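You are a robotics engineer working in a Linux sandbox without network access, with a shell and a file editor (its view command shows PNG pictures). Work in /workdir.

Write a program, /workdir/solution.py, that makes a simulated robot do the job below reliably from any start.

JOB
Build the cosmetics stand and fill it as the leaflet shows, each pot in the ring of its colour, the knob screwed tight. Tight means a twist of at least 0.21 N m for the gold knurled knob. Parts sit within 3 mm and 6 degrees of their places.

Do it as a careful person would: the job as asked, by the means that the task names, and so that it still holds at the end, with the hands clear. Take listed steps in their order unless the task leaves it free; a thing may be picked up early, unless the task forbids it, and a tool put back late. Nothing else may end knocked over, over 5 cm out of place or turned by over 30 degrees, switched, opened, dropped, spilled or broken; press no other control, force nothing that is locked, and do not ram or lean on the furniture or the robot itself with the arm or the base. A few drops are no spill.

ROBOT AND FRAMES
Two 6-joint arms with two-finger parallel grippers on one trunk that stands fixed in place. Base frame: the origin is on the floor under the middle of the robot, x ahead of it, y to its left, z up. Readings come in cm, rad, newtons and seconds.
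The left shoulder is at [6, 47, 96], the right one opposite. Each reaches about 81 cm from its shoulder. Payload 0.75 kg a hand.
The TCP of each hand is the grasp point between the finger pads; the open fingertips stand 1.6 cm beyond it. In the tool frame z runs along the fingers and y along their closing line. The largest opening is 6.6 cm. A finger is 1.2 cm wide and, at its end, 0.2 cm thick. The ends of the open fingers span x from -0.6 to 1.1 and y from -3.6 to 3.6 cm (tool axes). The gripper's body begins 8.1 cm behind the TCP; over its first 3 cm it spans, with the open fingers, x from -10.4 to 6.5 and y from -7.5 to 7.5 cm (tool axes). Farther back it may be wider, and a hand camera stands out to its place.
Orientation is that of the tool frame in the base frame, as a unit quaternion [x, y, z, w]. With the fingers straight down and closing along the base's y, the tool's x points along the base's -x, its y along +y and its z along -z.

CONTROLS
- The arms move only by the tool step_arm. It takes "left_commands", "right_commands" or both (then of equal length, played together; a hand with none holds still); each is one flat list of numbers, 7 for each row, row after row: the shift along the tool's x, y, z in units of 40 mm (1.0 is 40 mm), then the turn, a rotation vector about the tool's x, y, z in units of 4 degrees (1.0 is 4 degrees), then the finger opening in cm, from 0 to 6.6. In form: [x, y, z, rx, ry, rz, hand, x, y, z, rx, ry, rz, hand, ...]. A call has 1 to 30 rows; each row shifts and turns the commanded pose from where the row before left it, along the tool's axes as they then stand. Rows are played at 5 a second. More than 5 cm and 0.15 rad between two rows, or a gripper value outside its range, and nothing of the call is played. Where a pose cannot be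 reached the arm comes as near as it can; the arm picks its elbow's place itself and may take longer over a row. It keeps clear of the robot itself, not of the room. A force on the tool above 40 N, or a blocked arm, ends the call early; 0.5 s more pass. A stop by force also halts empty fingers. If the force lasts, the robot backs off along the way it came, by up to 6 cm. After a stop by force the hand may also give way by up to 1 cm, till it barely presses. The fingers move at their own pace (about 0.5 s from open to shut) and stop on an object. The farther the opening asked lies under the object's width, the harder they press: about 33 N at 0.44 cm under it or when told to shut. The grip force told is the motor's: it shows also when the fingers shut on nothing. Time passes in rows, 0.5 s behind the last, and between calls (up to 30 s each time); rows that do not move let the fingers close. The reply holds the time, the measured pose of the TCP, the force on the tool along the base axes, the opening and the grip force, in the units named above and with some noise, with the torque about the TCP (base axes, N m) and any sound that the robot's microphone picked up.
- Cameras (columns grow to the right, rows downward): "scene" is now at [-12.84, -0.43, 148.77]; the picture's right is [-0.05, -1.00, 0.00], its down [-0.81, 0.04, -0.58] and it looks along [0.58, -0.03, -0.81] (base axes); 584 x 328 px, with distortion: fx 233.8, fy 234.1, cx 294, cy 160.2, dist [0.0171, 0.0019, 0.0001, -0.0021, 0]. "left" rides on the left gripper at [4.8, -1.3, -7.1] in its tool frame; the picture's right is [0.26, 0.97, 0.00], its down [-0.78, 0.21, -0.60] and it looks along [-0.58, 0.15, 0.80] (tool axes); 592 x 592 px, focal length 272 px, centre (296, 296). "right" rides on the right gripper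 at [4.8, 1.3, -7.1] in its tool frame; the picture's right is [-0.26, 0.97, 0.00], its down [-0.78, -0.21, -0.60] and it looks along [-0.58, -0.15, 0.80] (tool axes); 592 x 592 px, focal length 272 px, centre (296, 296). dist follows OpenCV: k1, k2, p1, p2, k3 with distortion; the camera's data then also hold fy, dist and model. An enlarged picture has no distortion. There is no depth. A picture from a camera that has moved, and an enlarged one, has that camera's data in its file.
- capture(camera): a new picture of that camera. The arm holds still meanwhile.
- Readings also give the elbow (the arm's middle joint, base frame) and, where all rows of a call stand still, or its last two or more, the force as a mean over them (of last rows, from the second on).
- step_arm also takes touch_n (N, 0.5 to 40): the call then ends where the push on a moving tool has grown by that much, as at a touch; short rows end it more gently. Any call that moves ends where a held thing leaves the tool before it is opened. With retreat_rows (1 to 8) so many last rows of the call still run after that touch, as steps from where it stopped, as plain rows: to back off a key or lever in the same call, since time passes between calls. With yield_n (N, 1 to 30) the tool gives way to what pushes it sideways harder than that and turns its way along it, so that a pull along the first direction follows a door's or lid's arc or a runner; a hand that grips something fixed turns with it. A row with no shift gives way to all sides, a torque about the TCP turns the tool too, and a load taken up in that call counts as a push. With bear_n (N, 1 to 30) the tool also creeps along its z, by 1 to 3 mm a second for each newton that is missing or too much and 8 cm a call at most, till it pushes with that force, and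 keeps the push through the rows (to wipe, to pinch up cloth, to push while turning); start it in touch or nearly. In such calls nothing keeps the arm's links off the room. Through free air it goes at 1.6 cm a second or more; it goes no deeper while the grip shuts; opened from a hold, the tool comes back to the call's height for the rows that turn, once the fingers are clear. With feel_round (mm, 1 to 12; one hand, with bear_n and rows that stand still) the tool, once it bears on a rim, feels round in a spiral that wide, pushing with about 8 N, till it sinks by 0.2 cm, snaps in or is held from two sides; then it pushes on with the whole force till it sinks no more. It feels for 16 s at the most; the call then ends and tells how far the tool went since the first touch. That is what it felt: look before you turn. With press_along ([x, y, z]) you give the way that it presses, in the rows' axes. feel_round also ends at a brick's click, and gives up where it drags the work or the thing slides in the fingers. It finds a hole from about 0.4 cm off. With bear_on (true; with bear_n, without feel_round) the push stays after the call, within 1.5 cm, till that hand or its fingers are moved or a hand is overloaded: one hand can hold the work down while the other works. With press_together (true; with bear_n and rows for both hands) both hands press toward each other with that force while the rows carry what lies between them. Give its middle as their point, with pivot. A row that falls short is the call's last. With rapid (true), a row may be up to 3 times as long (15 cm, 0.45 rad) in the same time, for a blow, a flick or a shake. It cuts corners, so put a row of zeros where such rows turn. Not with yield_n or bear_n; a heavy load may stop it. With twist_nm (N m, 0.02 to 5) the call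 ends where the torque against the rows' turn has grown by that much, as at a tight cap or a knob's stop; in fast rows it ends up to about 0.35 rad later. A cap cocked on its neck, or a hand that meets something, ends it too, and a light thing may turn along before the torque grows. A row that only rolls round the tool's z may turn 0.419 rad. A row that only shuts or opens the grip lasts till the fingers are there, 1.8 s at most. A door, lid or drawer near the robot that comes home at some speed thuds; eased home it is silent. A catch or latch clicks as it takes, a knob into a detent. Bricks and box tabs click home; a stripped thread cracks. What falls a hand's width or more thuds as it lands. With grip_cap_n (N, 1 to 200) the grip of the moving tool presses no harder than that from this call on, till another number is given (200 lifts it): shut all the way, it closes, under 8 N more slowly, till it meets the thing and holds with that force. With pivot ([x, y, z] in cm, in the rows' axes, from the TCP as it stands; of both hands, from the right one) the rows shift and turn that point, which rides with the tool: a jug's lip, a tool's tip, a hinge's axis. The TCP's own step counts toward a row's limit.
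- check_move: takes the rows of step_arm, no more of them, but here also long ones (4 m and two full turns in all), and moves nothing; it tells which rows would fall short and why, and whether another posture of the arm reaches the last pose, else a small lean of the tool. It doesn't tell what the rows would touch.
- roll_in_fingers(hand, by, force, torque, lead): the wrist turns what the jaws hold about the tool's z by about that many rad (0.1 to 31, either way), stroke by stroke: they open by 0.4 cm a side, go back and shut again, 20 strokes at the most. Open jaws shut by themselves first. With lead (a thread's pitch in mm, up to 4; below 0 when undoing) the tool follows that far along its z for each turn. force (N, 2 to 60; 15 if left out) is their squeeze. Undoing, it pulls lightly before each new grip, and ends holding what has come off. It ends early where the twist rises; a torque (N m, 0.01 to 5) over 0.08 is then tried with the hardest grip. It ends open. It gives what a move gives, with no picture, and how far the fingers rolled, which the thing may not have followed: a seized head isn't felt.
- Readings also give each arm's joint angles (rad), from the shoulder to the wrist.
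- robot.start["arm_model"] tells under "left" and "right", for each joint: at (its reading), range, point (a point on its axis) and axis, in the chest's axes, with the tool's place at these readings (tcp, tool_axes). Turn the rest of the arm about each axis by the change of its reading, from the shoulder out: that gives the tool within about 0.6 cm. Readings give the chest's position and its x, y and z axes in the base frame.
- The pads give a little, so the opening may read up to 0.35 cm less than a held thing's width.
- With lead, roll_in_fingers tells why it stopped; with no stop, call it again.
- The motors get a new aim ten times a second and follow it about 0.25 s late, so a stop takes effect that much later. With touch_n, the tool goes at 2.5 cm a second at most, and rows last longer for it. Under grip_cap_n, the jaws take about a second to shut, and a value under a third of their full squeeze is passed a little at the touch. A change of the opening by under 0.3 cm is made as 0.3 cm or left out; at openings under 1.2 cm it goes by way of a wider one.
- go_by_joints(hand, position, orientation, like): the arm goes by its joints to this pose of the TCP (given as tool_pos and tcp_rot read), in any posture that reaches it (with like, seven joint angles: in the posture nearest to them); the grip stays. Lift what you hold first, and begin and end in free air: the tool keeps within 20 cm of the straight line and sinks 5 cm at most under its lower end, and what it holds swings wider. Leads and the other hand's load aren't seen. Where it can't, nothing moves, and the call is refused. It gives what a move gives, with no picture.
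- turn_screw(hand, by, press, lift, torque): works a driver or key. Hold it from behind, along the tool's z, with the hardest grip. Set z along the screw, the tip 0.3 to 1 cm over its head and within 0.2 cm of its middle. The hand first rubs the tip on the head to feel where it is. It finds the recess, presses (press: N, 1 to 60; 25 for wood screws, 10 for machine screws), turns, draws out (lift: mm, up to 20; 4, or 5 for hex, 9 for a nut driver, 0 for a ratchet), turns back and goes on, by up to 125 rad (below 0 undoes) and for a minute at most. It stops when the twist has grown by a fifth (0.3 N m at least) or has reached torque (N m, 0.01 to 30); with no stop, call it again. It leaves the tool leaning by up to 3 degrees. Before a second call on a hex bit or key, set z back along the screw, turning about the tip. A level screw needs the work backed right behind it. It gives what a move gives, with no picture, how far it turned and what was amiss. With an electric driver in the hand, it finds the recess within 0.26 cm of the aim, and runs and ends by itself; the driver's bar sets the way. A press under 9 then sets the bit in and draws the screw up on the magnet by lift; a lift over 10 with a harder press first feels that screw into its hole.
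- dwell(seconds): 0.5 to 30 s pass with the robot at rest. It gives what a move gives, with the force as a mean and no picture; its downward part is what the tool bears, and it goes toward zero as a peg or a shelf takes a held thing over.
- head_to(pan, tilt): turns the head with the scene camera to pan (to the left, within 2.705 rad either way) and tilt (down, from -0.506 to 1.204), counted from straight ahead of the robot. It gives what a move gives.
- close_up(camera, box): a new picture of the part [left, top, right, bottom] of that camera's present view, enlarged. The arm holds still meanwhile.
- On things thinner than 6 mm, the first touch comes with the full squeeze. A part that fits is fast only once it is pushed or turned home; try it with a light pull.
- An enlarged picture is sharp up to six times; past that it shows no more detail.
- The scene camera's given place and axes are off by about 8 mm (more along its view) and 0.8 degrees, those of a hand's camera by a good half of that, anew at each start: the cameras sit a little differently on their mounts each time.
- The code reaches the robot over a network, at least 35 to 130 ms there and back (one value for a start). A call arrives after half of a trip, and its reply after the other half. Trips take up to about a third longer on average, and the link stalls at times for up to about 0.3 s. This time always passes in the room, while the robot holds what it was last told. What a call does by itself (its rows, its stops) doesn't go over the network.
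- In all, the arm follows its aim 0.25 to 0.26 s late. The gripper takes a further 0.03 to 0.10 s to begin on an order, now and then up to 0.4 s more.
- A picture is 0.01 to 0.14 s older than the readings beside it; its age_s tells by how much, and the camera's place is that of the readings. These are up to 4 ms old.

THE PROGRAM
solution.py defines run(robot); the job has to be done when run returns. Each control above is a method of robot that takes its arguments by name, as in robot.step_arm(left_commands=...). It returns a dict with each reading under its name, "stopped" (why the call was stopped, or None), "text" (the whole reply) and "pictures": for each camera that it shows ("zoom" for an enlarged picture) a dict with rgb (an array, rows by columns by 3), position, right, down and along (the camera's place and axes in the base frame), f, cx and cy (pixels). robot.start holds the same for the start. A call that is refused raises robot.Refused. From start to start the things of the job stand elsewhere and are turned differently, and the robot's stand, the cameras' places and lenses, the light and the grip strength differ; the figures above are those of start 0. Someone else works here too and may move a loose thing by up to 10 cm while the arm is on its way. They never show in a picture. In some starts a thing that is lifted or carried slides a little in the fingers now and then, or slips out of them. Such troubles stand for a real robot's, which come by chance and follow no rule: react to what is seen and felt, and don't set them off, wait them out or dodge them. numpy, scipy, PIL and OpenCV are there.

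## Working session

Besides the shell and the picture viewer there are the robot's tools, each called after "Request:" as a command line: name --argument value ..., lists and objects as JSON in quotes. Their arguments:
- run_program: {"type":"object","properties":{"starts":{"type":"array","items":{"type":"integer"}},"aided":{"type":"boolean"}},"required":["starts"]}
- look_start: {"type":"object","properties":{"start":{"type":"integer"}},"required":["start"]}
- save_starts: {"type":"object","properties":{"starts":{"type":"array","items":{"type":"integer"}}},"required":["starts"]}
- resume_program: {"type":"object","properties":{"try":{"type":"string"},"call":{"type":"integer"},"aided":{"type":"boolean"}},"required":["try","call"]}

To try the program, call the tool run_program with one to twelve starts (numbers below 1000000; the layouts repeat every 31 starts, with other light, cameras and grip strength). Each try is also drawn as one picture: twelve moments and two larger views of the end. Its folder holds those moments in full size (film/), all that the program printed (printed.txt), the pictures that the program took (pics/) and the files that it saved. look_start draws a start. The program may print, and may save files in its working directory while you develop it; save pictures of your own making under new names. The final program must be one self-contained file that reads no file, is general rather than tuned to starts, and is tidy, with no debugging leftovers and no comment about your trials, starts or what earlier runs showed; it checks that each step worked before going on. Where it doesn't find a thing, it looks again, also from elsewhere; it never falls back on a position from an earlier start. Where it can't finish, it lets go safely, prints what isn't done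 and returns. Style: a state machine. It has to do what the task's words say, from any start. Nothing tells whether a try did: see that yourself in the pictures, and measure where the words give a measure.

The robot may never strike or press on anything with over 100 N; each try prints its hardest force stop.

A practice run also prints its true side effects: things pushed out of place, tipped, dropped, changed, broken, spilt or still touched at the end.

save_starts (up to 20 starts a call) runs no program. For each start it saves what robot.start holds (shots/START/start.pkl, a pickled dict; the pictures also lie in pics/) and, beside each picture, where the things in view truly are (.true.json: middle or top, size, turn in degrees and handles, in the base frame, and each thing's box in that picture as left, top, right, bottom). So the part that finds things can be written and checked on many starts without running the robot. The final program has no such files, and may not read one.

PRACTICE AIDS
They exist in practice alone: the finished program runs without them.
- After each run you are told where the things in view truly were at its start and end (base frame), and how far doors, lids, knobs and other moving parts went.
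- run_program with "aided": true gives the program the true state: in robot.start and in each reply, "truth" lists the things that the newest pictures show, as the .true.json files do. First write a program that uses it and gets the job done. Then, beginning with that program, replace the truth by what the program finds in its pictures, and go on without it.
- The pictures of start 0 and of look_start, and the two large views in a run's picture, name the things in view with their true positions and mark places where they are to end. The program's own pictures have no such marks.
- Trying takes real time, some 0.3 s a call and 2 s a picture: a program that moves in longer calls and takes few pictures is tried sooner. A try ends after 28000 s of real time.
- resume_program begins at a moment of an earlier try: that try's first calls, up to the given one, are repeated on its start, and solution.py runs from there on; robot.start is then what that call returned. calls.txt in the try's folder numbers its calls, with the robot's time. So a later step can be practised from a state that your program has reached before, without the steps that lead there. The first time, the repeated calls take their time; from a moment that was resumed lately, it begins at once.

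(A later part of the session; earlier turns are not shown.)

```bash
cd /workdir && cat src/h_plan.py
```

```text
# ------------------------------------------------------------------ planning

@dataclass(eq=False)
class Visit:
    """How an arm takes a part up from a pose, or leaves it there."""
    arm: Arm
    grip: Grip
    place: np.ndarray     # the part's pose, turned about its axis to suit the grip
    rise: float           # the loaded hand goes this far straight up from there, or comes down by it
    back: np.ndarray      # the empty hand goes this way from there, or comes by it
    opening: float
    cost: float

    @property
    def tool(self):
        return self.place @ self.grip.tool

    @property
    def near(self):
        return shift(*self.back) @ self.tool

    @property
    def above(self):
        return shift(z=self.rise) @ self.tool


@dataclass(eq=False)
class Move:
    """A thing's way from one pose to another in one grip: onto the stand, or else onto the mat."""
    thing: Thing
    pick: Visit
    put: Visit
    onto_stand: bool

    @property
    def cost(self):
        return self.pick.grip.cost + 2 * self.thing.failures[self.pick.grip] + self.pick.cost + self.put.cost


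def cheapest(options):
    return min(filter(None, options), key=lambda option: option.cost, default=None)


def line(tool, move, spacing=2.0):
    """Poses along a straight shift."""
    return np.array([shift(*part) @ tool for part in np.linspace(0 * move, move, int(norm(move) / spacing) + 2)])


class Planner:
    """Finds grips, moves and routes in the world as it is known."""

    LEAST_GAP, GOOD_GAP, ROUTE_GAP, STAND_GAP = 0.2, 0.75, 1.5, 3.0
    APPROACH, GATE, LIFT = 7.0, 2.2, 4.0

    def __init__(self, world, arms):
        self.world, self.arms, self.picks = world, arms, {}

    def solids(self, arm, world, *without):
        parked = [(Shape(other.bulk(other.park, Arm.OPEN)), np.eye(4)) for other in self.arms if other is not arm]
        return world.solids(without) + parked

    @staticmethod
    def gap(arm, postures, opening, solids, load=()):
        return World.clearance(np.concatenate([arm.bulk(q, opening, load) for q in postures]), solids)

    @staticmethod
    def strain(arm, tools):
        """How awkward each tool pose is: far out, with a twisted wrist or with one finger under the other."""
        q, span = arm.posture(tools), np.linalg.norm(arm.wrist(tools), axis=-1)
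        cost = 0.2 * (span - 54).clip(0) + np.abs(q) @ (0, 0, 0, 0.5, 0, 0.3) + 10 * np.abs(tools[..., 2, 1])
        return np.where(arm.reaches(tools, 0.5), cost, np.inf)

    def way_in(self, arm, grip, place, rise, solids, body, loaded):
        """The best way for the empty hand to a part (its body) and away, given the gap that the loaded hand has."""
        tool, options = place @ grip.tool, []
        for back, room in product((-tool[:3, 2], UP), (1.6, 0.8)):
            opening, tools = min(grip.width + room, Arm.OPEN), line(tool, back * self.APPROACH)
            if arm.reaches(tools).all():
                gap = min(loaded, self.gap(arm, arm.posture(tools), opening, solids + body))
                if gap > self.LEAST_GAP:
                    cost = 4 * max(self.GOOD_GAP - gap, 0)
                    options.append(Visit(arm, grip, place, rise, back * self.APPROACH, opening, cost))
                if gap > min(self.GOOD_GAP, loaded - 0.02):
                    break
        return cheapest(options)

    def visit(self, world, arm, thing, grip, place, rise):
        """The best way for an arm to hold a part at a place with this grip, or None."""
        places, best, solids = place @ thing.kind.turns, None, self.solids(arm, world, thing)
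        tools = places @ grip.tool
        strains = np.maximum(self.strain(arm, tools), self.strain(arm, shift(z=rise) @ tools))
        for k in np.argsort(strains):
            if strains[k] >= (best.cost - 0.2 if best else np.inf):
                break
            loaded = self.gap(arm, arm.posture(line(tools[k], UP * rise)), grip.width, solids)
            if loaded > self.LEAST_GAP:
                option = self.way_in(arm, grip, places[k], rise, solids, [(thing.kind.shape, places[k])], loaded)
                if option:
                    option.cost += strains[k]
                    best = cheapest([best, option])
        return best

    def pick(self, arm, thing, grip):
        if (arm, thing, grip) not in self.picks:
            local = inverse(self.world.foot.pose) @ thing.pose
            on_stand = norm(local[:2, 3]) < FOOT.radius - 1
            rise = max(thing.kind.mouths[0][1] + self.GATE - local[2, 3], self.LIFT) if on_stand else self.LIFT
            self.picks[arm, thing, grip] = self.visit(self.world, arm, thing, grip, thing.pose, rise)
        return self.picks[arm, thing, grip]

    def put(self, world, arm, thing, grip, seat):
        """The best way to a seat on the stand; the knob needs an upright tool to be turned."""
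        if thing.kind is KNOB and lean_of(grip.tool) < 172 * DEG:
            return None
        place = shift(z=thing.kind.drop) @ world.foot.pose @ seat
        return self.visit(world, arm, thing, grip, place, thing.kind.depth - thing.kind.drop + self.GATE)

    def move(self, thing, put, onto_stand):
        """The best move of a thing, given what finds the way to its goal for an arm and a grip."""
        best = None
        for grip, arm in product(thing.kind.grips, self.arms):
            if not best or grip.cost < best.cost - 1:
                pick = self.pick(arm, thing, grip)
                goal = pick and put(arm, grip)
                if goal:
                    best = cheapest([best, Move(thing, pick, goal, onto_stand)])
        return best

    def onto_stand(self, things, world=None):
        """For each free seat that can be served, the best move of one of the things to it."""
        world, moves = world or self.world, []
        for kind in dict.fromkeys(thing.kind for thing in things):
            alike = [thing for thing in things if thing.kind is kind]
            for seat in world.seats(kind):
                put = cache(lambda arm, grip: self.put(world, arm, alike[0], grip, seat))
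                moves.append(cheapest(self.move(thing, put, True) for thing in alike))
        return list(filter(None, moves))

    # ---- moving the stand

    def distances(self, spots):
        return np.array([np.linalg.norm((spots - arm.base[:3, 3])[:, :2], axis=1) for arm in self.arms])

    def room(self, spots, *without):
        """How much room the stand would have all round at these places."""
        return np.linalg.norm((spots[:, None] - self.world.clutter(*without))[..., :2], axis=2).min(1) - FOOT.radius

    def stand_spots(self, *without):
        """Of the places to which the stand can go straight: the best for both arms, and the best for each."""
        here, world = self.world.foot.pose[:3, 3], self.world
        grid = level_grid(np.arange(-9, 7.6, 1.5), np.arange(-30, 30.1, 1.5), 0).reshape(-1, 3)
        spots = np.r_[[here], apply(world.mat, grid)]
        points = (world.clutter(*without) - here)[:, :2]
        ways = (spots - here)[:, None, :2]
        along = ((points * ways).sum(2) / ((ways ** 2).sum(2) + 1e-9)).clip(0, 1)
        gaps = np.linalg.norm(points - along[..., None] * ways, axis=2)
        spots = spots[(gaps > np.minimum(FOOT.radius + 1.5, np.linalg.norm(points, axis=1) - 0.05)).all(1)]
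        far = self.distances(spots)
        toll = 0.05 * np.linalg.norm(spots - here, axis=1) - self.room(spots, *without).clip(max=self.STAND_GAP)
        return [spots[np.argmin(cost + toll)] for cost in (far.max(0).clip(56), *np.abs(far - 48.5))]

    def roomy_spot(self):
        """A place close to the stand's own at which it has room all round, and stays well on the mat."""
        moves = level_grid(np.arange(-1.2, 1.3, 0.6), np.arange(-1.2, 1.3, 0.6), 0).reshape(-1, 3)
        spots = self.world.foot.pose[:3, 3] + moves
        over_edge = np.array([self.world.off_mat(spot)[0] + 6 for spot in spots]).clip(0)
        return spots[np.argmin(0.4 * np.linalg.norm(moves, axis=1) + over_edge - self.room(spots).clip(max=self.STAND_GAP))]

    def stand_move(self, options, rise):
        """The first free one of some moves of the stand, each an arm, a grip and the places along the way."""
        foot = self.world.foot
        for arm, grip, places in options:
            room, solids = self.room(places[:, :3, 3]), self.solids(arm, self.world, foot)
            if room.min() > min(1.2, room[0] - 0.1):
                loaded = self.gap(arm, arm.posture(places @ grip.tool), grip.width, solids)
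                ends = [self.way_in(arm, grip, place, rise, solids, self.world.with_foot_at(
                    place @ inverse(places[0]) @ foot.pose).things(self.world.loose), loaded) for place in places[[0, -1]]]
                if all(ends):
                    return Move(foot, *ends, False)
        return None

    def haul(self, goal):
        """A move of the stand by its post; a heavy stand is carried by the waist and the wrist alone."""
        light, ends, options = self.world.is_light, np.array([self.world.foot.pose, goal]), []
        rise, spare = (3.4, 0.5) if light else (1.9, 2.5)
        turns = np.array([spin(a * DEG) for a in range(0, 360, 4)])
        for grip, arm in product(FOOT.grips, self.arms):
            tools = shift(z=rise) @ ends[:, None] @ turns @ grip.tool
            stretch = 0.0 if light else np.ptp(np.linalg.norm(arm.wrist(tools), axis=-1), axis=0)
            cost = grip.cost + 2 * self.world.foot.failures[grip] + self.strain(arm, tools).max(0) + 2 * stretch
            cost[(stretch > 0.6) | ~arm.reaches(tools, spare).all(0)] = np.inf
            for k in np.argsort(cost)[:3]:
                if cost[k] < np.inf:
                    path = np.array([arm.arc(*tools[:, k], share) for share in np.linspace(0, 1, 11)])
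                    if arm.reaches(path, 0.5).all() and np.abs(np.diff(arm.posture(path), axis=0)).max() < 0.8:
                        options.append((cost[k], arm, grip, shift(z=-rise) @ path @ inverse(grip.tool)))
        return self.stand_move((option[1:] for option in sorted(options, key=lambda option: option[0])), rise)

    def push(self, goal):
        """A move of the stand by a push on its rim."""
        here = self.world.foot.pose
        way = (goal - here)[:3, 3]
        path = line(here @ spin(bearing(way) - yaw_of(here)), way)
        options = [(grip.cost + 2 * self.world.foot.failures[grip] + self.strain(arm, path @ grip.tool).max(),
                    arm, grip, path) for grip, arm in product(PUSHES, self.arms)]
        return self.stand_move((option[1:] for option in sorted(options, key=lambda option: option[0])
                                if option[0] < np.inf), 0)

    def toward(self, goal):
        """A move of the stand to a pose, or else part of the way there; a heavy stand is first turned, then pushed."""
        here = self.world.foot.pose
        goals = [blend(here, goal, share) for share in (1, 0.8, 0.65, 0.5, 0.4, 0.3)]
        if self.world.is_light:
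            moves = map(self.haul, goals)
        elif apart(here, goal)[1] > 0.1:
            moves = (self.haul(pose(goal[:3, :3], spot)) for goal, spot in product(goals, (self.roomy_spot(), here[:3, 3])))
        else:
            moves = map(self.push, goals)
        return next(filter(None, moves), None)

    def gain(self, *without):
        """How much nearer to the farther arm the stand could come, if some things were not in its way."""
        now, then = self.distances(np.array([self.world.foot.pose[:3, 3], self.stand_spots(*without)[0]])).max(0)
        return now - then

    def forward(self, things):
        """Moves that bring the stand to where both arms reach it best, or clear its way there."""
        world = self.world
        if self.gain() > 2.5:
            yield self.toward(pose(world.foot.pose[:3, :3], self.stand_spots()[0]))
        if self.gain(*world.loose) > 2.5:
            spot = self.stand_spots(*world.loose)[0]
            blocking = [t for t in world.loose if t.pose is not None and t.kind not in (DIVIDER, WASHER)
                        and norm((t.pose[:3, 3] - spot)[:2]) < FOOT.radius + 1.5 + t.kind.radius]
            yield cheapest(self.onto_stand([thing for thing in things if thing in blocking]))
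            for thing in blocking if world.seated(COLUMN) else []:
                yield self.aside(thing, lambda then: norm(thing.pose[:3, 3] - spot) > FOOT.radius + 4 + thing.kind.radius)

    def other_stand(self, worth, turns):
        """A move of the stand toward the pose at which the world is worth the most, if it is worth anything."""
        here, options = self.world.foot.pose, []
        goals = [(spot, turn, 0.3) for spot in np.unique(self.stand_spots(), axis=0) for turn in turns
                 if norm(spot - here[:3, 3]) > 2]
        for spot, turn, toll in [(self.roomy_spot(), turn, 0.0) for turn in turns if turn] + goals:
            goal = pose(rot_z(turn) @ here[:3, :3], spot)
            value = worth(self.world.with_foot_at(goal))
            if value > 0:
                options.append((0.3 * abs(turn) + 0.01 * apart(here, goal)[0] + toll - value, goal))
        return next(filter(None, (self.toward(goal) for _, goal in sorted(options, key=lambda option: option[0]))), None)

    # ---- setting a part down elsewhere

    def rests(self, thing, may_lie):
        """Free poses on the mat, well within an arm's reach: upright, or lying with the top not toward that arm."""
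        world, kind = self.world, thing.kind
        size = max(kind.radius, kind.height / 2 * may_lie)
        edge = MAT_HALF - max(kind.radius, kind.height / 2) - 1
        grid = level_grid(np.linspace(-edge[0], edge[0], 9), np.linspace(-edge[1], edge[1], 25), 0)
        spots = apply(world.mat, grid.reshape(-1, 3))
        room = np.linalg.norm((spots[:, None] - world.clutter(thing))[..., :2], axis=2).min(1)
        room = np.minimum(room, np.linalg.norm(spots - world.foot.pose[:3, 3], axis=1) - FOOT.radius) - size
        far, upright, lying = self.distances(spots), [], []
        for arm, distance in zip(self.arms, far):
            for cost in (np.abs(distance - 48), np.maximum(distance + 12, far.max(0)), np.abs(distance - 38)):
                cost = np.where(room > 2.5, cost - 2 * room.clip(max=7), np.inf)
                for _ in range(2):
                    k = cost.argmin()
                    if cost[k] < np.inf:
                        upright += [pose(rot_z(a), spots[k]) for a in ([0, 0.5, 1.0] if kind.folds else [0])]
                        for a in bearing(spots[k] - arm.base[:3, 3]) + np.array([0, 1.3, -1.3]):
                            rot = rot_z(a) @ rot_y(np.pi / 2)
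                            lying.append(pose(rot, spots[k] + UP * kind.radius - rot @ UP * kind.height / 2))
                    cost[np.linalg.norm(spots - spots[k], axis=1) < 6] = np.inf
        return upright + (lying if may_lie and kind.can_lie else [])

    def aside(self, thing, helps, may_lie=True):
        """A move of a thing to a place on the mat from which it helps, as judged by a planner that sees it there."""
        start = thing.pose
        for rest in self.rests(thing, may_lie and lean_of(thing.pose) > 1):
            move = self.move(thing, lambda arm, grip: self.visit(self.world, arm, thing, grip, rest, self.LIFT), False)
            if move:
                thing.pose = rest
                helped = helps(Planner(self.world, self.arms))
                thing.pose = start
                if helped:
                    return move
        return None

    def stand_up(self, thing):
        return self.aside(thing, lambda then: then.can_pick(thing), False)

    def from_hand(self, move, grip, may_seat):
        """A new goal for a part that is held in this grip: a seat if it may have one, or else a place on the mat."""
        world, thing, arm = self.world, move.thing, move.pick.arm
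        seats = world.seats(thing.kind) if may_seat and thing in world.due() else []
        options = [(put, True) for put in [cheapest(self.put(world, arm, thing, grip, seat) for seat in seats)]]
        rests = chain([] if thing.kind.can_lie else [move.pick.place], self.rests(thing, True), [move.pick.place])
        for put, onto_stand in chain(options, ((self.visit(world, arm, thing, grip, r, self.LIFT), False) for r in rests)):
            if put and self.route(arm, arm.joints, arm.posture(put.above), grip.width, thing, inverse(grip.tool)):
                return Move(thing, move.pick, put, onto_stand)
        return None

    # ---- what to do next

    def can_pick(self, thing):
        return any(self.pick(arm, thing, grip) for grip, arm in product(thing.kind.grips, self.arms))

    def can_put(self, thing, world):
        return any(self.put(world, arm, thing, grip, seat)
                   for seat, grip, arm in product(world.seats(thing.kind), thing.kind.grips[:4], self.arms))

    def next_moves(self, things):
        """Moves that bring one of the things nearer to its seat, the better ones first; None for those that fail."""
        if self.world.is_light:
            yield from self.forward(things)
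        yield from sorted(self.onto_stand(things), key=lambda move: move.cost)
        free = [thing for thing in things if self.can_pick(thing)]
        standing = [thing for thing in free if lean_of(thing.pose) < 1]
        turns = np.arange(-150, 181, 30) * DEG if things[0].kind.folds or things[0].kind in (*POTS, LIPSTICK) else [0]
        if standing:
            yield self.other_stand(lambda world: sum(1 - 0.08 * move.cost for move in self.onto_stand(standing, world)), turns)
        for thing in free:
            if thing not in standing:
                yield self.stand_up(thing)
                yield self.aside(thing, lambda then: then.onto_stand([thing]) or then.stand_up(thing))
            if self.can_put(thing, self.world):
                yield self.aside(thing, lambda then: then.onto_stand([thing]))
            else:
                yield self.other_stand(lambda world: self.can_put(thing, world), turns)
        for thing in things:
            others = [t for t in self.world.loose if t is not thing and t.pose is not None]
            for other in sorted(others, key=lambda t: apart(t.pose, thing.pose)[0])[:3]:
                yield self.aside(other, lambda then: then.can_pick(thing) and thing not in free or then.onto_stand([thing]))

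    # ---- routes

    def route(self, arm, start, goal, opening, thing=None, hold=None):
        """Postures that take an arm, with a thing that it may hold, up from its place, over the parts and down again."""
        solids = self.solids(arm, self.world, thing)
        above = solids + [(World.LAYER, self.world.mat)]
        load = np.insert(apply(hold, thing.kind.outline), 3, 0.2, axis=1) if thing else ()

        def length(*postures):
            return np.linalg.norm(np.diff(postures, axis=0) * (60, 60, 40, 20, 25, 15), axis=1).sum()

        def gap(a, b, among):
            return self.gap(arm, np.linspace(a, b, int(length(a, b) / 2.5) + 2), opening, among, load)

        def ways_up(q, shifts):
            tool, least, found = arm.tool(q), min(gap(q, q, solids) - 0.2, self.ROUTE_GAP), []
            for move in shifts:
                raised = shift(*rot_z(q[0]) @ move) @ tool
                p = arm.posture(raised)
                if (not any(move) or arm.reaches(raised)) and gap(p, p, above) > self.ROUTE_GAP:
                    found.append((p, cache(lambda p=p: gap(q, p, solids) > least)))
            return found

        for shifts in (((0, -3, -8), (0,), (0, 4, 8, 13, 19, 26)), ((0, -5, -14), (-8, 0, 8), (0, 7, 15))):
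            ends = product(ways_up(start, product(*shifts)), ways_up(goal, product(*shifts)))
            routes = [([start, a, *via, b, goal], free_a, free_b)
                      for (a, free_a), (b, free_b) in ends for via in ([], [arm.park])]
            for postures, free_a, free_b in sorted(routes, key=lambda route: length(*route[0])):
                over = zip(postures[1:-2], postures[2:-1])
                if free_a() and free_b() and all(gap(a, b, above) > self.ROUTE_GAP for a, b in over):
                    return [b for a, b in zip(postures, postures[1:]) if length(a, b) > 0.1] or [goal]
        return None

    def has_routes(self, move):
        """Whether the arm finds its ways to a move's start, and on from there."""
        pick, put, arm = move.pick, move.put, move.pick.arm
        near, lifted, gate = arm.posture(np.array([pick.near, pick.above, put.above]))
        return bool(self.route(arm, arm.park, near, pick.opening) and (
            move.thing is self.world.foot
            or self.route(arm, lifted, gate, pick.grip.width, move.thing, inverse(pick.grip.tool))))

    def next_move(self, things):
        return next((move for move in self.next_moves(things) if move and self.has_routes(move)), None)
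```

```bash
cd /workdir && sed -n 1,330p src/i_job.py
```

```text
# ------------------------------------------------------------------ the job

class State(Enum):
    STOW = auto()
    LOCATE = auto()
    CALIBRATE = auto()
    SURVEY = auto()
    SEARCH = auto()
    CHOOSE = auto()
    HAUL = auto()
    PUSH = auto()
    PICK = auto()
    CARRY = auto()
    LINE_UP = auto()
    INSERT = auto()
    REPLAN = auto()
    SET_DOWN = auto()
    SCREW = auto()
    TIGHTEN = auto()
    RELEASE = auto()
    RECOVER = auto()
    GIVE_UP = auto()
    FINISH = auto()


class Job:
    """The state machine: each state is the method of its name, and returns the next state."""

    SEEN = 0.45           # the least share of a thing's edges that a picture has to show
    TIGHT = 0.21          # the twist in N m that the knob has to take
    PATIENCE = 12         # troubles and moves that may pass with no part getting onto the stand
    SEARCH_ORDER = [TRAY, DISH, DIVIDER, *POTS, LIPSTICK, COLUMN, SPACER, WASHER, KNOB]

    def __init__(self, robot):
        self.robot, self.world = robot, World()
        self.arms = [Arm(robot, side, robot.start["chest position"]) for side in ("left", "right")]
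        self.head = None
        self.calibrated = False
        self.move = None          # the move that is under way
        self.hold = None          # the pose of its thing in the tool's frame, while it is held
        self.way_out = None       # a tool pose straight toward which the working arm gets clear
        self.guide = 0            # the number of the guide that the held part enters next
        self.attempts = 0         # how often it has stuck
        self.failed = None        # the state in which the last trouble came
        self.setbacks = 0

    def run(self, state=State.STOW):
        while state:
            if self.setbacks > self.PATIENCE + 5:
                state = State.GIVE_UP
            try:
                state = getattr(self, state.name.lower())()
            except Trouble as trouble:
                print(f"{state.name.lower()}: {trouble}")
                self.failed, self.setbacks = state, self.setbacks + 1
                state = None if state is State.GIVE_UP else State.RECOVER
        missing = Counter(thing.kind.name for thing in self.world.loose)
        print("not done: " + ", ".join(f"{count} x {name}" for name, count in missing.items()) if missing else "done")

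    @property
    def planner(self):
        return Planner(self.world, self.arms)

    @property
    def arm(self):
        return self.move.pick.arm

    @property
    def thing(self):
        return self.move.thing

    @property
    def held(self):
        """The pose of the thing in the hand."""
        return self.arm.pose @ self.hold

    def go(self, arm, posture):
        """Takes an arm, with what it holds, on a free way to a posture."""
        if self.hold is not None and arm is self.arm:
            route = self.planner.route(arm, arm.joints, posture, arm.width, self.thing, self.hold)
        else:
            route = self.planner.route(arm, arm.joints, posture, max(arm.opening, arm.width))
        if not route:
            raise Trouble(f"there is no free way for the {arm.side} arm")
        arm.travel(route)

    def park(self, keep=None):
        for arm in self.arms:
            if arm is not keep and np.abs(arm.joints - arm.park).max() > 0.15:
                self.go(arm, arm.park)

    # ---- getting to know the place

    def stow(self):
        for arm in self.arms:
            arm.stow()
            arm.find_mount()
        return State.LOCATE

    def overview(self):
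        corners = np.array(list(product((19, 80), (-56, 60), (74, 82))))
        return self.head.look(corners, 3, 2)

    def locate(self):
        self.head = Head(self.robot, pan=0.1 * (0, 1, -1)[self.setbacks % 3])
        world, view = self.world, self.overview()
        world.foot.pose, world.mat = None, find_mat(view)
        if world.mat is None:
            raise Trouble("the mat is not to be seen")
        foot = Finder(world, view).find(world.foot, self.SEEN)
        if foot is None:
            raise Trouble("the stand's foot is not to be seen")
        world.foot.pose = upright(foot, MAT)
        fit = Fitter([view], world.stand(), middle=UP * 2).find(world.foot.pose, spread(1.5, 1.0, 1.0, 2), 5)
        self.head.correction = world.foot.pose @ inverse(fit.pose)
        view.pose = self.head.correction @ view.pose
        guess = upright(self.head.correction @ world.mat, MAT)
        world.mat = Fitter([view], [(World.MAT_SHAPE, np.eye(4))]).find(guess, spread(1, 0, 0, 2)).pose
        world.rings = Finder(world, view).ring_colours()
        return State.CALIBRATE

    def calibrate(self):
        world = self.world
        for arm in self.arms:
            calibration, solids = Calibration(arm, world.foot.pose), world.solids()

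            def is_free(q):
                balls = arm.bulk(q, Arm.OPEN)
                return (balls[:-6, 2] - balls[:-6, 3]).min() > 100 and world.clearance(balls + (0, 0, 0, 2), solids) > 2.5

            postures = calibration.viewpoints(is_free, 11)
            wanted, spare = postures[:7], postures[7:]
            while wanted:
                q = wanted.pop(np.argmin([np.abs(p - arm.joints).max() for p in wanted]))
                direct = all(is_free(p) for p in np.linspace(arm.joints, q, 9)[1:-1])
                arm.travel([q] if direct else [arm.park, q])
                whole, screens = arm.look(), [arm.screen()]
                doubt = spread(2, 1.5, 3.5) if len(calibration.sightings) < 3 else spread(1, 1, 2)
                fit = Fitter([whole], world.stand(), screens, UP * 2).find(world.foot.pose, doubt, 5)
                near = arm.look(apply(fit.pose, FOOT.outline[FOOT.outline[:, 2] < 11]), 0.5)
                fit = Fitter([whole, near], world.stand(), screens, UP * 2).refine(fit.pose, fit.pose, spread(1, 1, 3))
                if fit.match > 0.55:
                    calibration.add(near, fit.pose)
                if not wanted and spare and calibration.agreeing() < 6:
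                    wanted.append(spare.pop(0))
            arm.travel([arm.park])
            if calibration.agreeing() < 4:
                raise Trouble(f"the {arm.side} hand's views of the foot do not agree")
        self.calibrated = True
        return State.SURVEY

    def survey(self):
        """Checks in a picture of the table that all is where it was, and looks for what is not."""
        world = self.world
        self.park()
        finder = Finder(world, self.overview(), mirages=world.mirages)
        stand = finder.stand(self.SEEN)
        if stand is None:
            raise Trouble("the stand is not to be seen")
        world.foot.pose = stand
        if self.hold is not None:
            self.thing.pose = self.held
        for thing in world.loose:
            if thing.pose is not None and not self.holds(thing):
                thing.pose = finder.confirm(thing, self.SEEN)
        self.find_missing(finder)
        if self.hold is not None:
            return State.REPLAN
        if not world.due() or self.setbacks > self.PATIENCE:
            return State.FINISH
        return State.CHOOSE if self.ready() else State.SEARCH

    def holds(self, thing):
        return self.hold is not None and thing is self.thing

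    def ready(self):
        """The parts that are due and whose places are known."""
        return [thing for thing in self.world.due() if thing.pose is not None]

    def find_missing(self, finder):
        for thing in sorted(self.world.loose, key=lambda t: self.SEARCH_ORDER.index(t.kind)):
            if thing.pose is None:
                thing.pose = finder.find(thing, self.SEEN)

    def search(self):
        """Looks over the table with the hands' cameras till a part that is due shows."""
        for radius, arm in product((27, 47), self.arms):
            self.park(arm)
            for waist in np.array([-0.2, -0.65, -1.05]) * arm.hand:
                tool = arm.base @ spin(waist) @ pose(rot_y(np.pi - 0.3), (radius, 0, 8))
                if self.planner.route(arm, arm.joints, arm.posture(tool), Arm.OPEN):
                    arm.opening = Arm.OPEN
                    self.go(arm, arm.posture(tool))
                    self.find_missing(Finder(self.world, arm.look(), [arm.screen()]))
                    if self.ready():
                        return State.CHOOSE
        self.setbacks += 3
        raise Trouble(f"the {self.world.due()[0].kind.name} is not to be seen")

    def doubt(self, thing):
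        """Forgets where a part was seen."""
        self.world.mirages.append((thing.kind, thing.pose))
        thing.pose = None

    # ---- one move

    def choose(self):
        things = self.ready()
        self.move = self.planner.next_move(things)
        if not self.move:
            for thing in things:
                self.doubt(thing)
            raise Trouble(f"there is no way to move the {things[0].kind.name}")
        self.setbacks += not self.move.onto_stand
        self.attempts = 0
        self.park(self.arm)
        if self.thing is not self.world.foot:
            return State.PICK
        return State.PUSH if self.move.pick.grip in PUSHES else State.HAUL

    def sight_stand(self, arm, views, doubt):
        """Puts the stand's pose right by what a hand's camera shows."""
        world = self.world
        others = world.screens([world.foot]) + [arm.screen()]
        fitter = Fitter(views, world.stand(), others, UP * 2)
        fit = fitter.find(world.foot.pose, doubt)
        if fit.count > 60:
            if fit.match < Finder.SURE:
                fit = best_of([fit, fitter.find(world.foot.pose, np.maximum(doubt, spread(0.8, 0.3, 1.2, 5)), 5)])
            if fit.match < self.SEEN + 0.1:
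                raise Trouble("the stand is not where it was")
            world.foot.pose = fit.pose
        return fit

    def sight(self, arm, views, thing, doubt):
        """A part's pose, near the known one, by what a hand's camera shows."""
        others = self.world.screens([thing]) + [arm.screen()]
        return Fitter(views, [(thing.kind.shape, np.eye(4))], others, thing.kind.middle).find(thing.pose, doubt)

    def approach(self, visit):
        arm = visit.arm
        arm.opening = visit.opening
        self.go(arm, arm.posture(visit.near))
        self.way_out = visit.near

    def reach(self, visit):
        """Takes the hand from its way in to the thing."""
        arm, tool, way = visit.arm, visit.tool, -unit(visit.back)
        arm.settle(np.eye(4), shift(*way * -3.5) @ tool, (0.2, 0.12, 0.3), way, rounds=4)
        for short, step in ((0.9, 1.0), (0.3, 0.35), (0.0, 0.35)):
            left = (tool - arm.pose)[:3, 3]
            if left @ way > short + 0.1:
                arm.glide(left - way * short, step=step)
        if apart(arm.pose, tool)[0] > 0.45:
            raise Trouble(f"the hand does not get to the {self.thing.kind.name}")

    def grasp(self, visit):
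        arm = visit.arm
        self.reach(visit)
        hold = inverse(arm.pose) @ visit.place
        hold[1, 3] = inverse(visit.grip.tool)[1, 3]
        arm.grip(0.0, grip_cap_n=self.thing.kind.squeeze)
        if not max(-0.45, Arm.EMPTY - visit.grip.width) < arm.width - visit.grip.width < 0.3:
            raise Trouble(f"the {self.thing.kind.name} is not well in the hand")
        self.hold = hold

    @property
    def has_slipped(self):
        return self.arm.width < max(Arm.EMPTY, 0.3 * self.move.pick.grip.width)

    def check_grip(self):
        if self.has_slipped:
            raise Trouble(f"the {self.thing.kind.name} has slipped out")

    def let_go(self, visit):
        arm = visit.arm
        arm.grip(visit.opening)
        self.hold, self.way_out = None, shift(*visit.back) @ arm.pose
        arm.glide(UP * Arm.SLACK * 0.7, visit.back)
        self.way_out = None

    def approach_stand(self):
        """Takes the hand near the stand, and returns the move's starting place in the foot's frame."""
        visit, foot = self.move.pick, self.world.foot
        known = inverse(foot.pose) @ visit.place
        self.approach(visit)
        self.sight_stand(self.arm, [self.arm.look()], spread(0.5, 0.1, 0.3, 2))
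        visit.place = foot.pose @ known
        return known

    def push(self):
        """Slides the stand over the mat, with the shut fingers against its rim."""
        move, arm, foot = self.move, self.arm, self.world.foot
        self.approach_stand()
        arm.grip(0.0)
        self.reach(move.pick)
        start, way = foot.pose, (move.put.place - move.pick.place)[:3, 3] * (1, 1, 0)
        try:
            for tool in line(move.pick.tool, way + unit(way), 1.5)[1:]:
                arm.glide((tool - arm.pose)[:3, 3], step=0.5)
                if apart(arm.pose, tool)[0] > 3.5:
                    raise Trouble("the stand does not slide")
        finally:
            foot.pose = shift(*(arm.pose - move.pick.tool)[:3, 3] * (1, 1, 0)) @ start
            arm.draw(-unit(way) * 1.5)
            self.way_out = None
            arm.draw(move.put.back)
        with suppress(Trouble):
            self.sight_stand(arm, [arm.look()], spread(1.5, 0.1, 0.3, 10))
        return State.SURVEY

    def haul(self):
        """Lifts the stand a little by its post, and sets it down elsewhere."""
        move, arm, foot = self.move, self.arm, self.world.foot
        known = self.approach_stand()
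        self.grasp(move.pick)
        gripped = arm.pose
        arm.draw(UP * move.pick.rise, step=0.7)
        self.check_grip()
        foot.pose = move.put.place @ inverse(known)
        arm.steer(shift(*(arm.pose - gripped)[:3, 3]) @ move.put.place @ inverse(self.hold), step=0.8)
        self.bring_down(gripped[2, 3])
        foot.pose = upright(self.held @ inverse(known), MAT)
        self.let_go(move.put)
        with suppress(Trouble):
            self.sight_stand(arm, [arm.look()], spread(1.0, 0.1, 0.3, 8))
        return State.SURVEY
```

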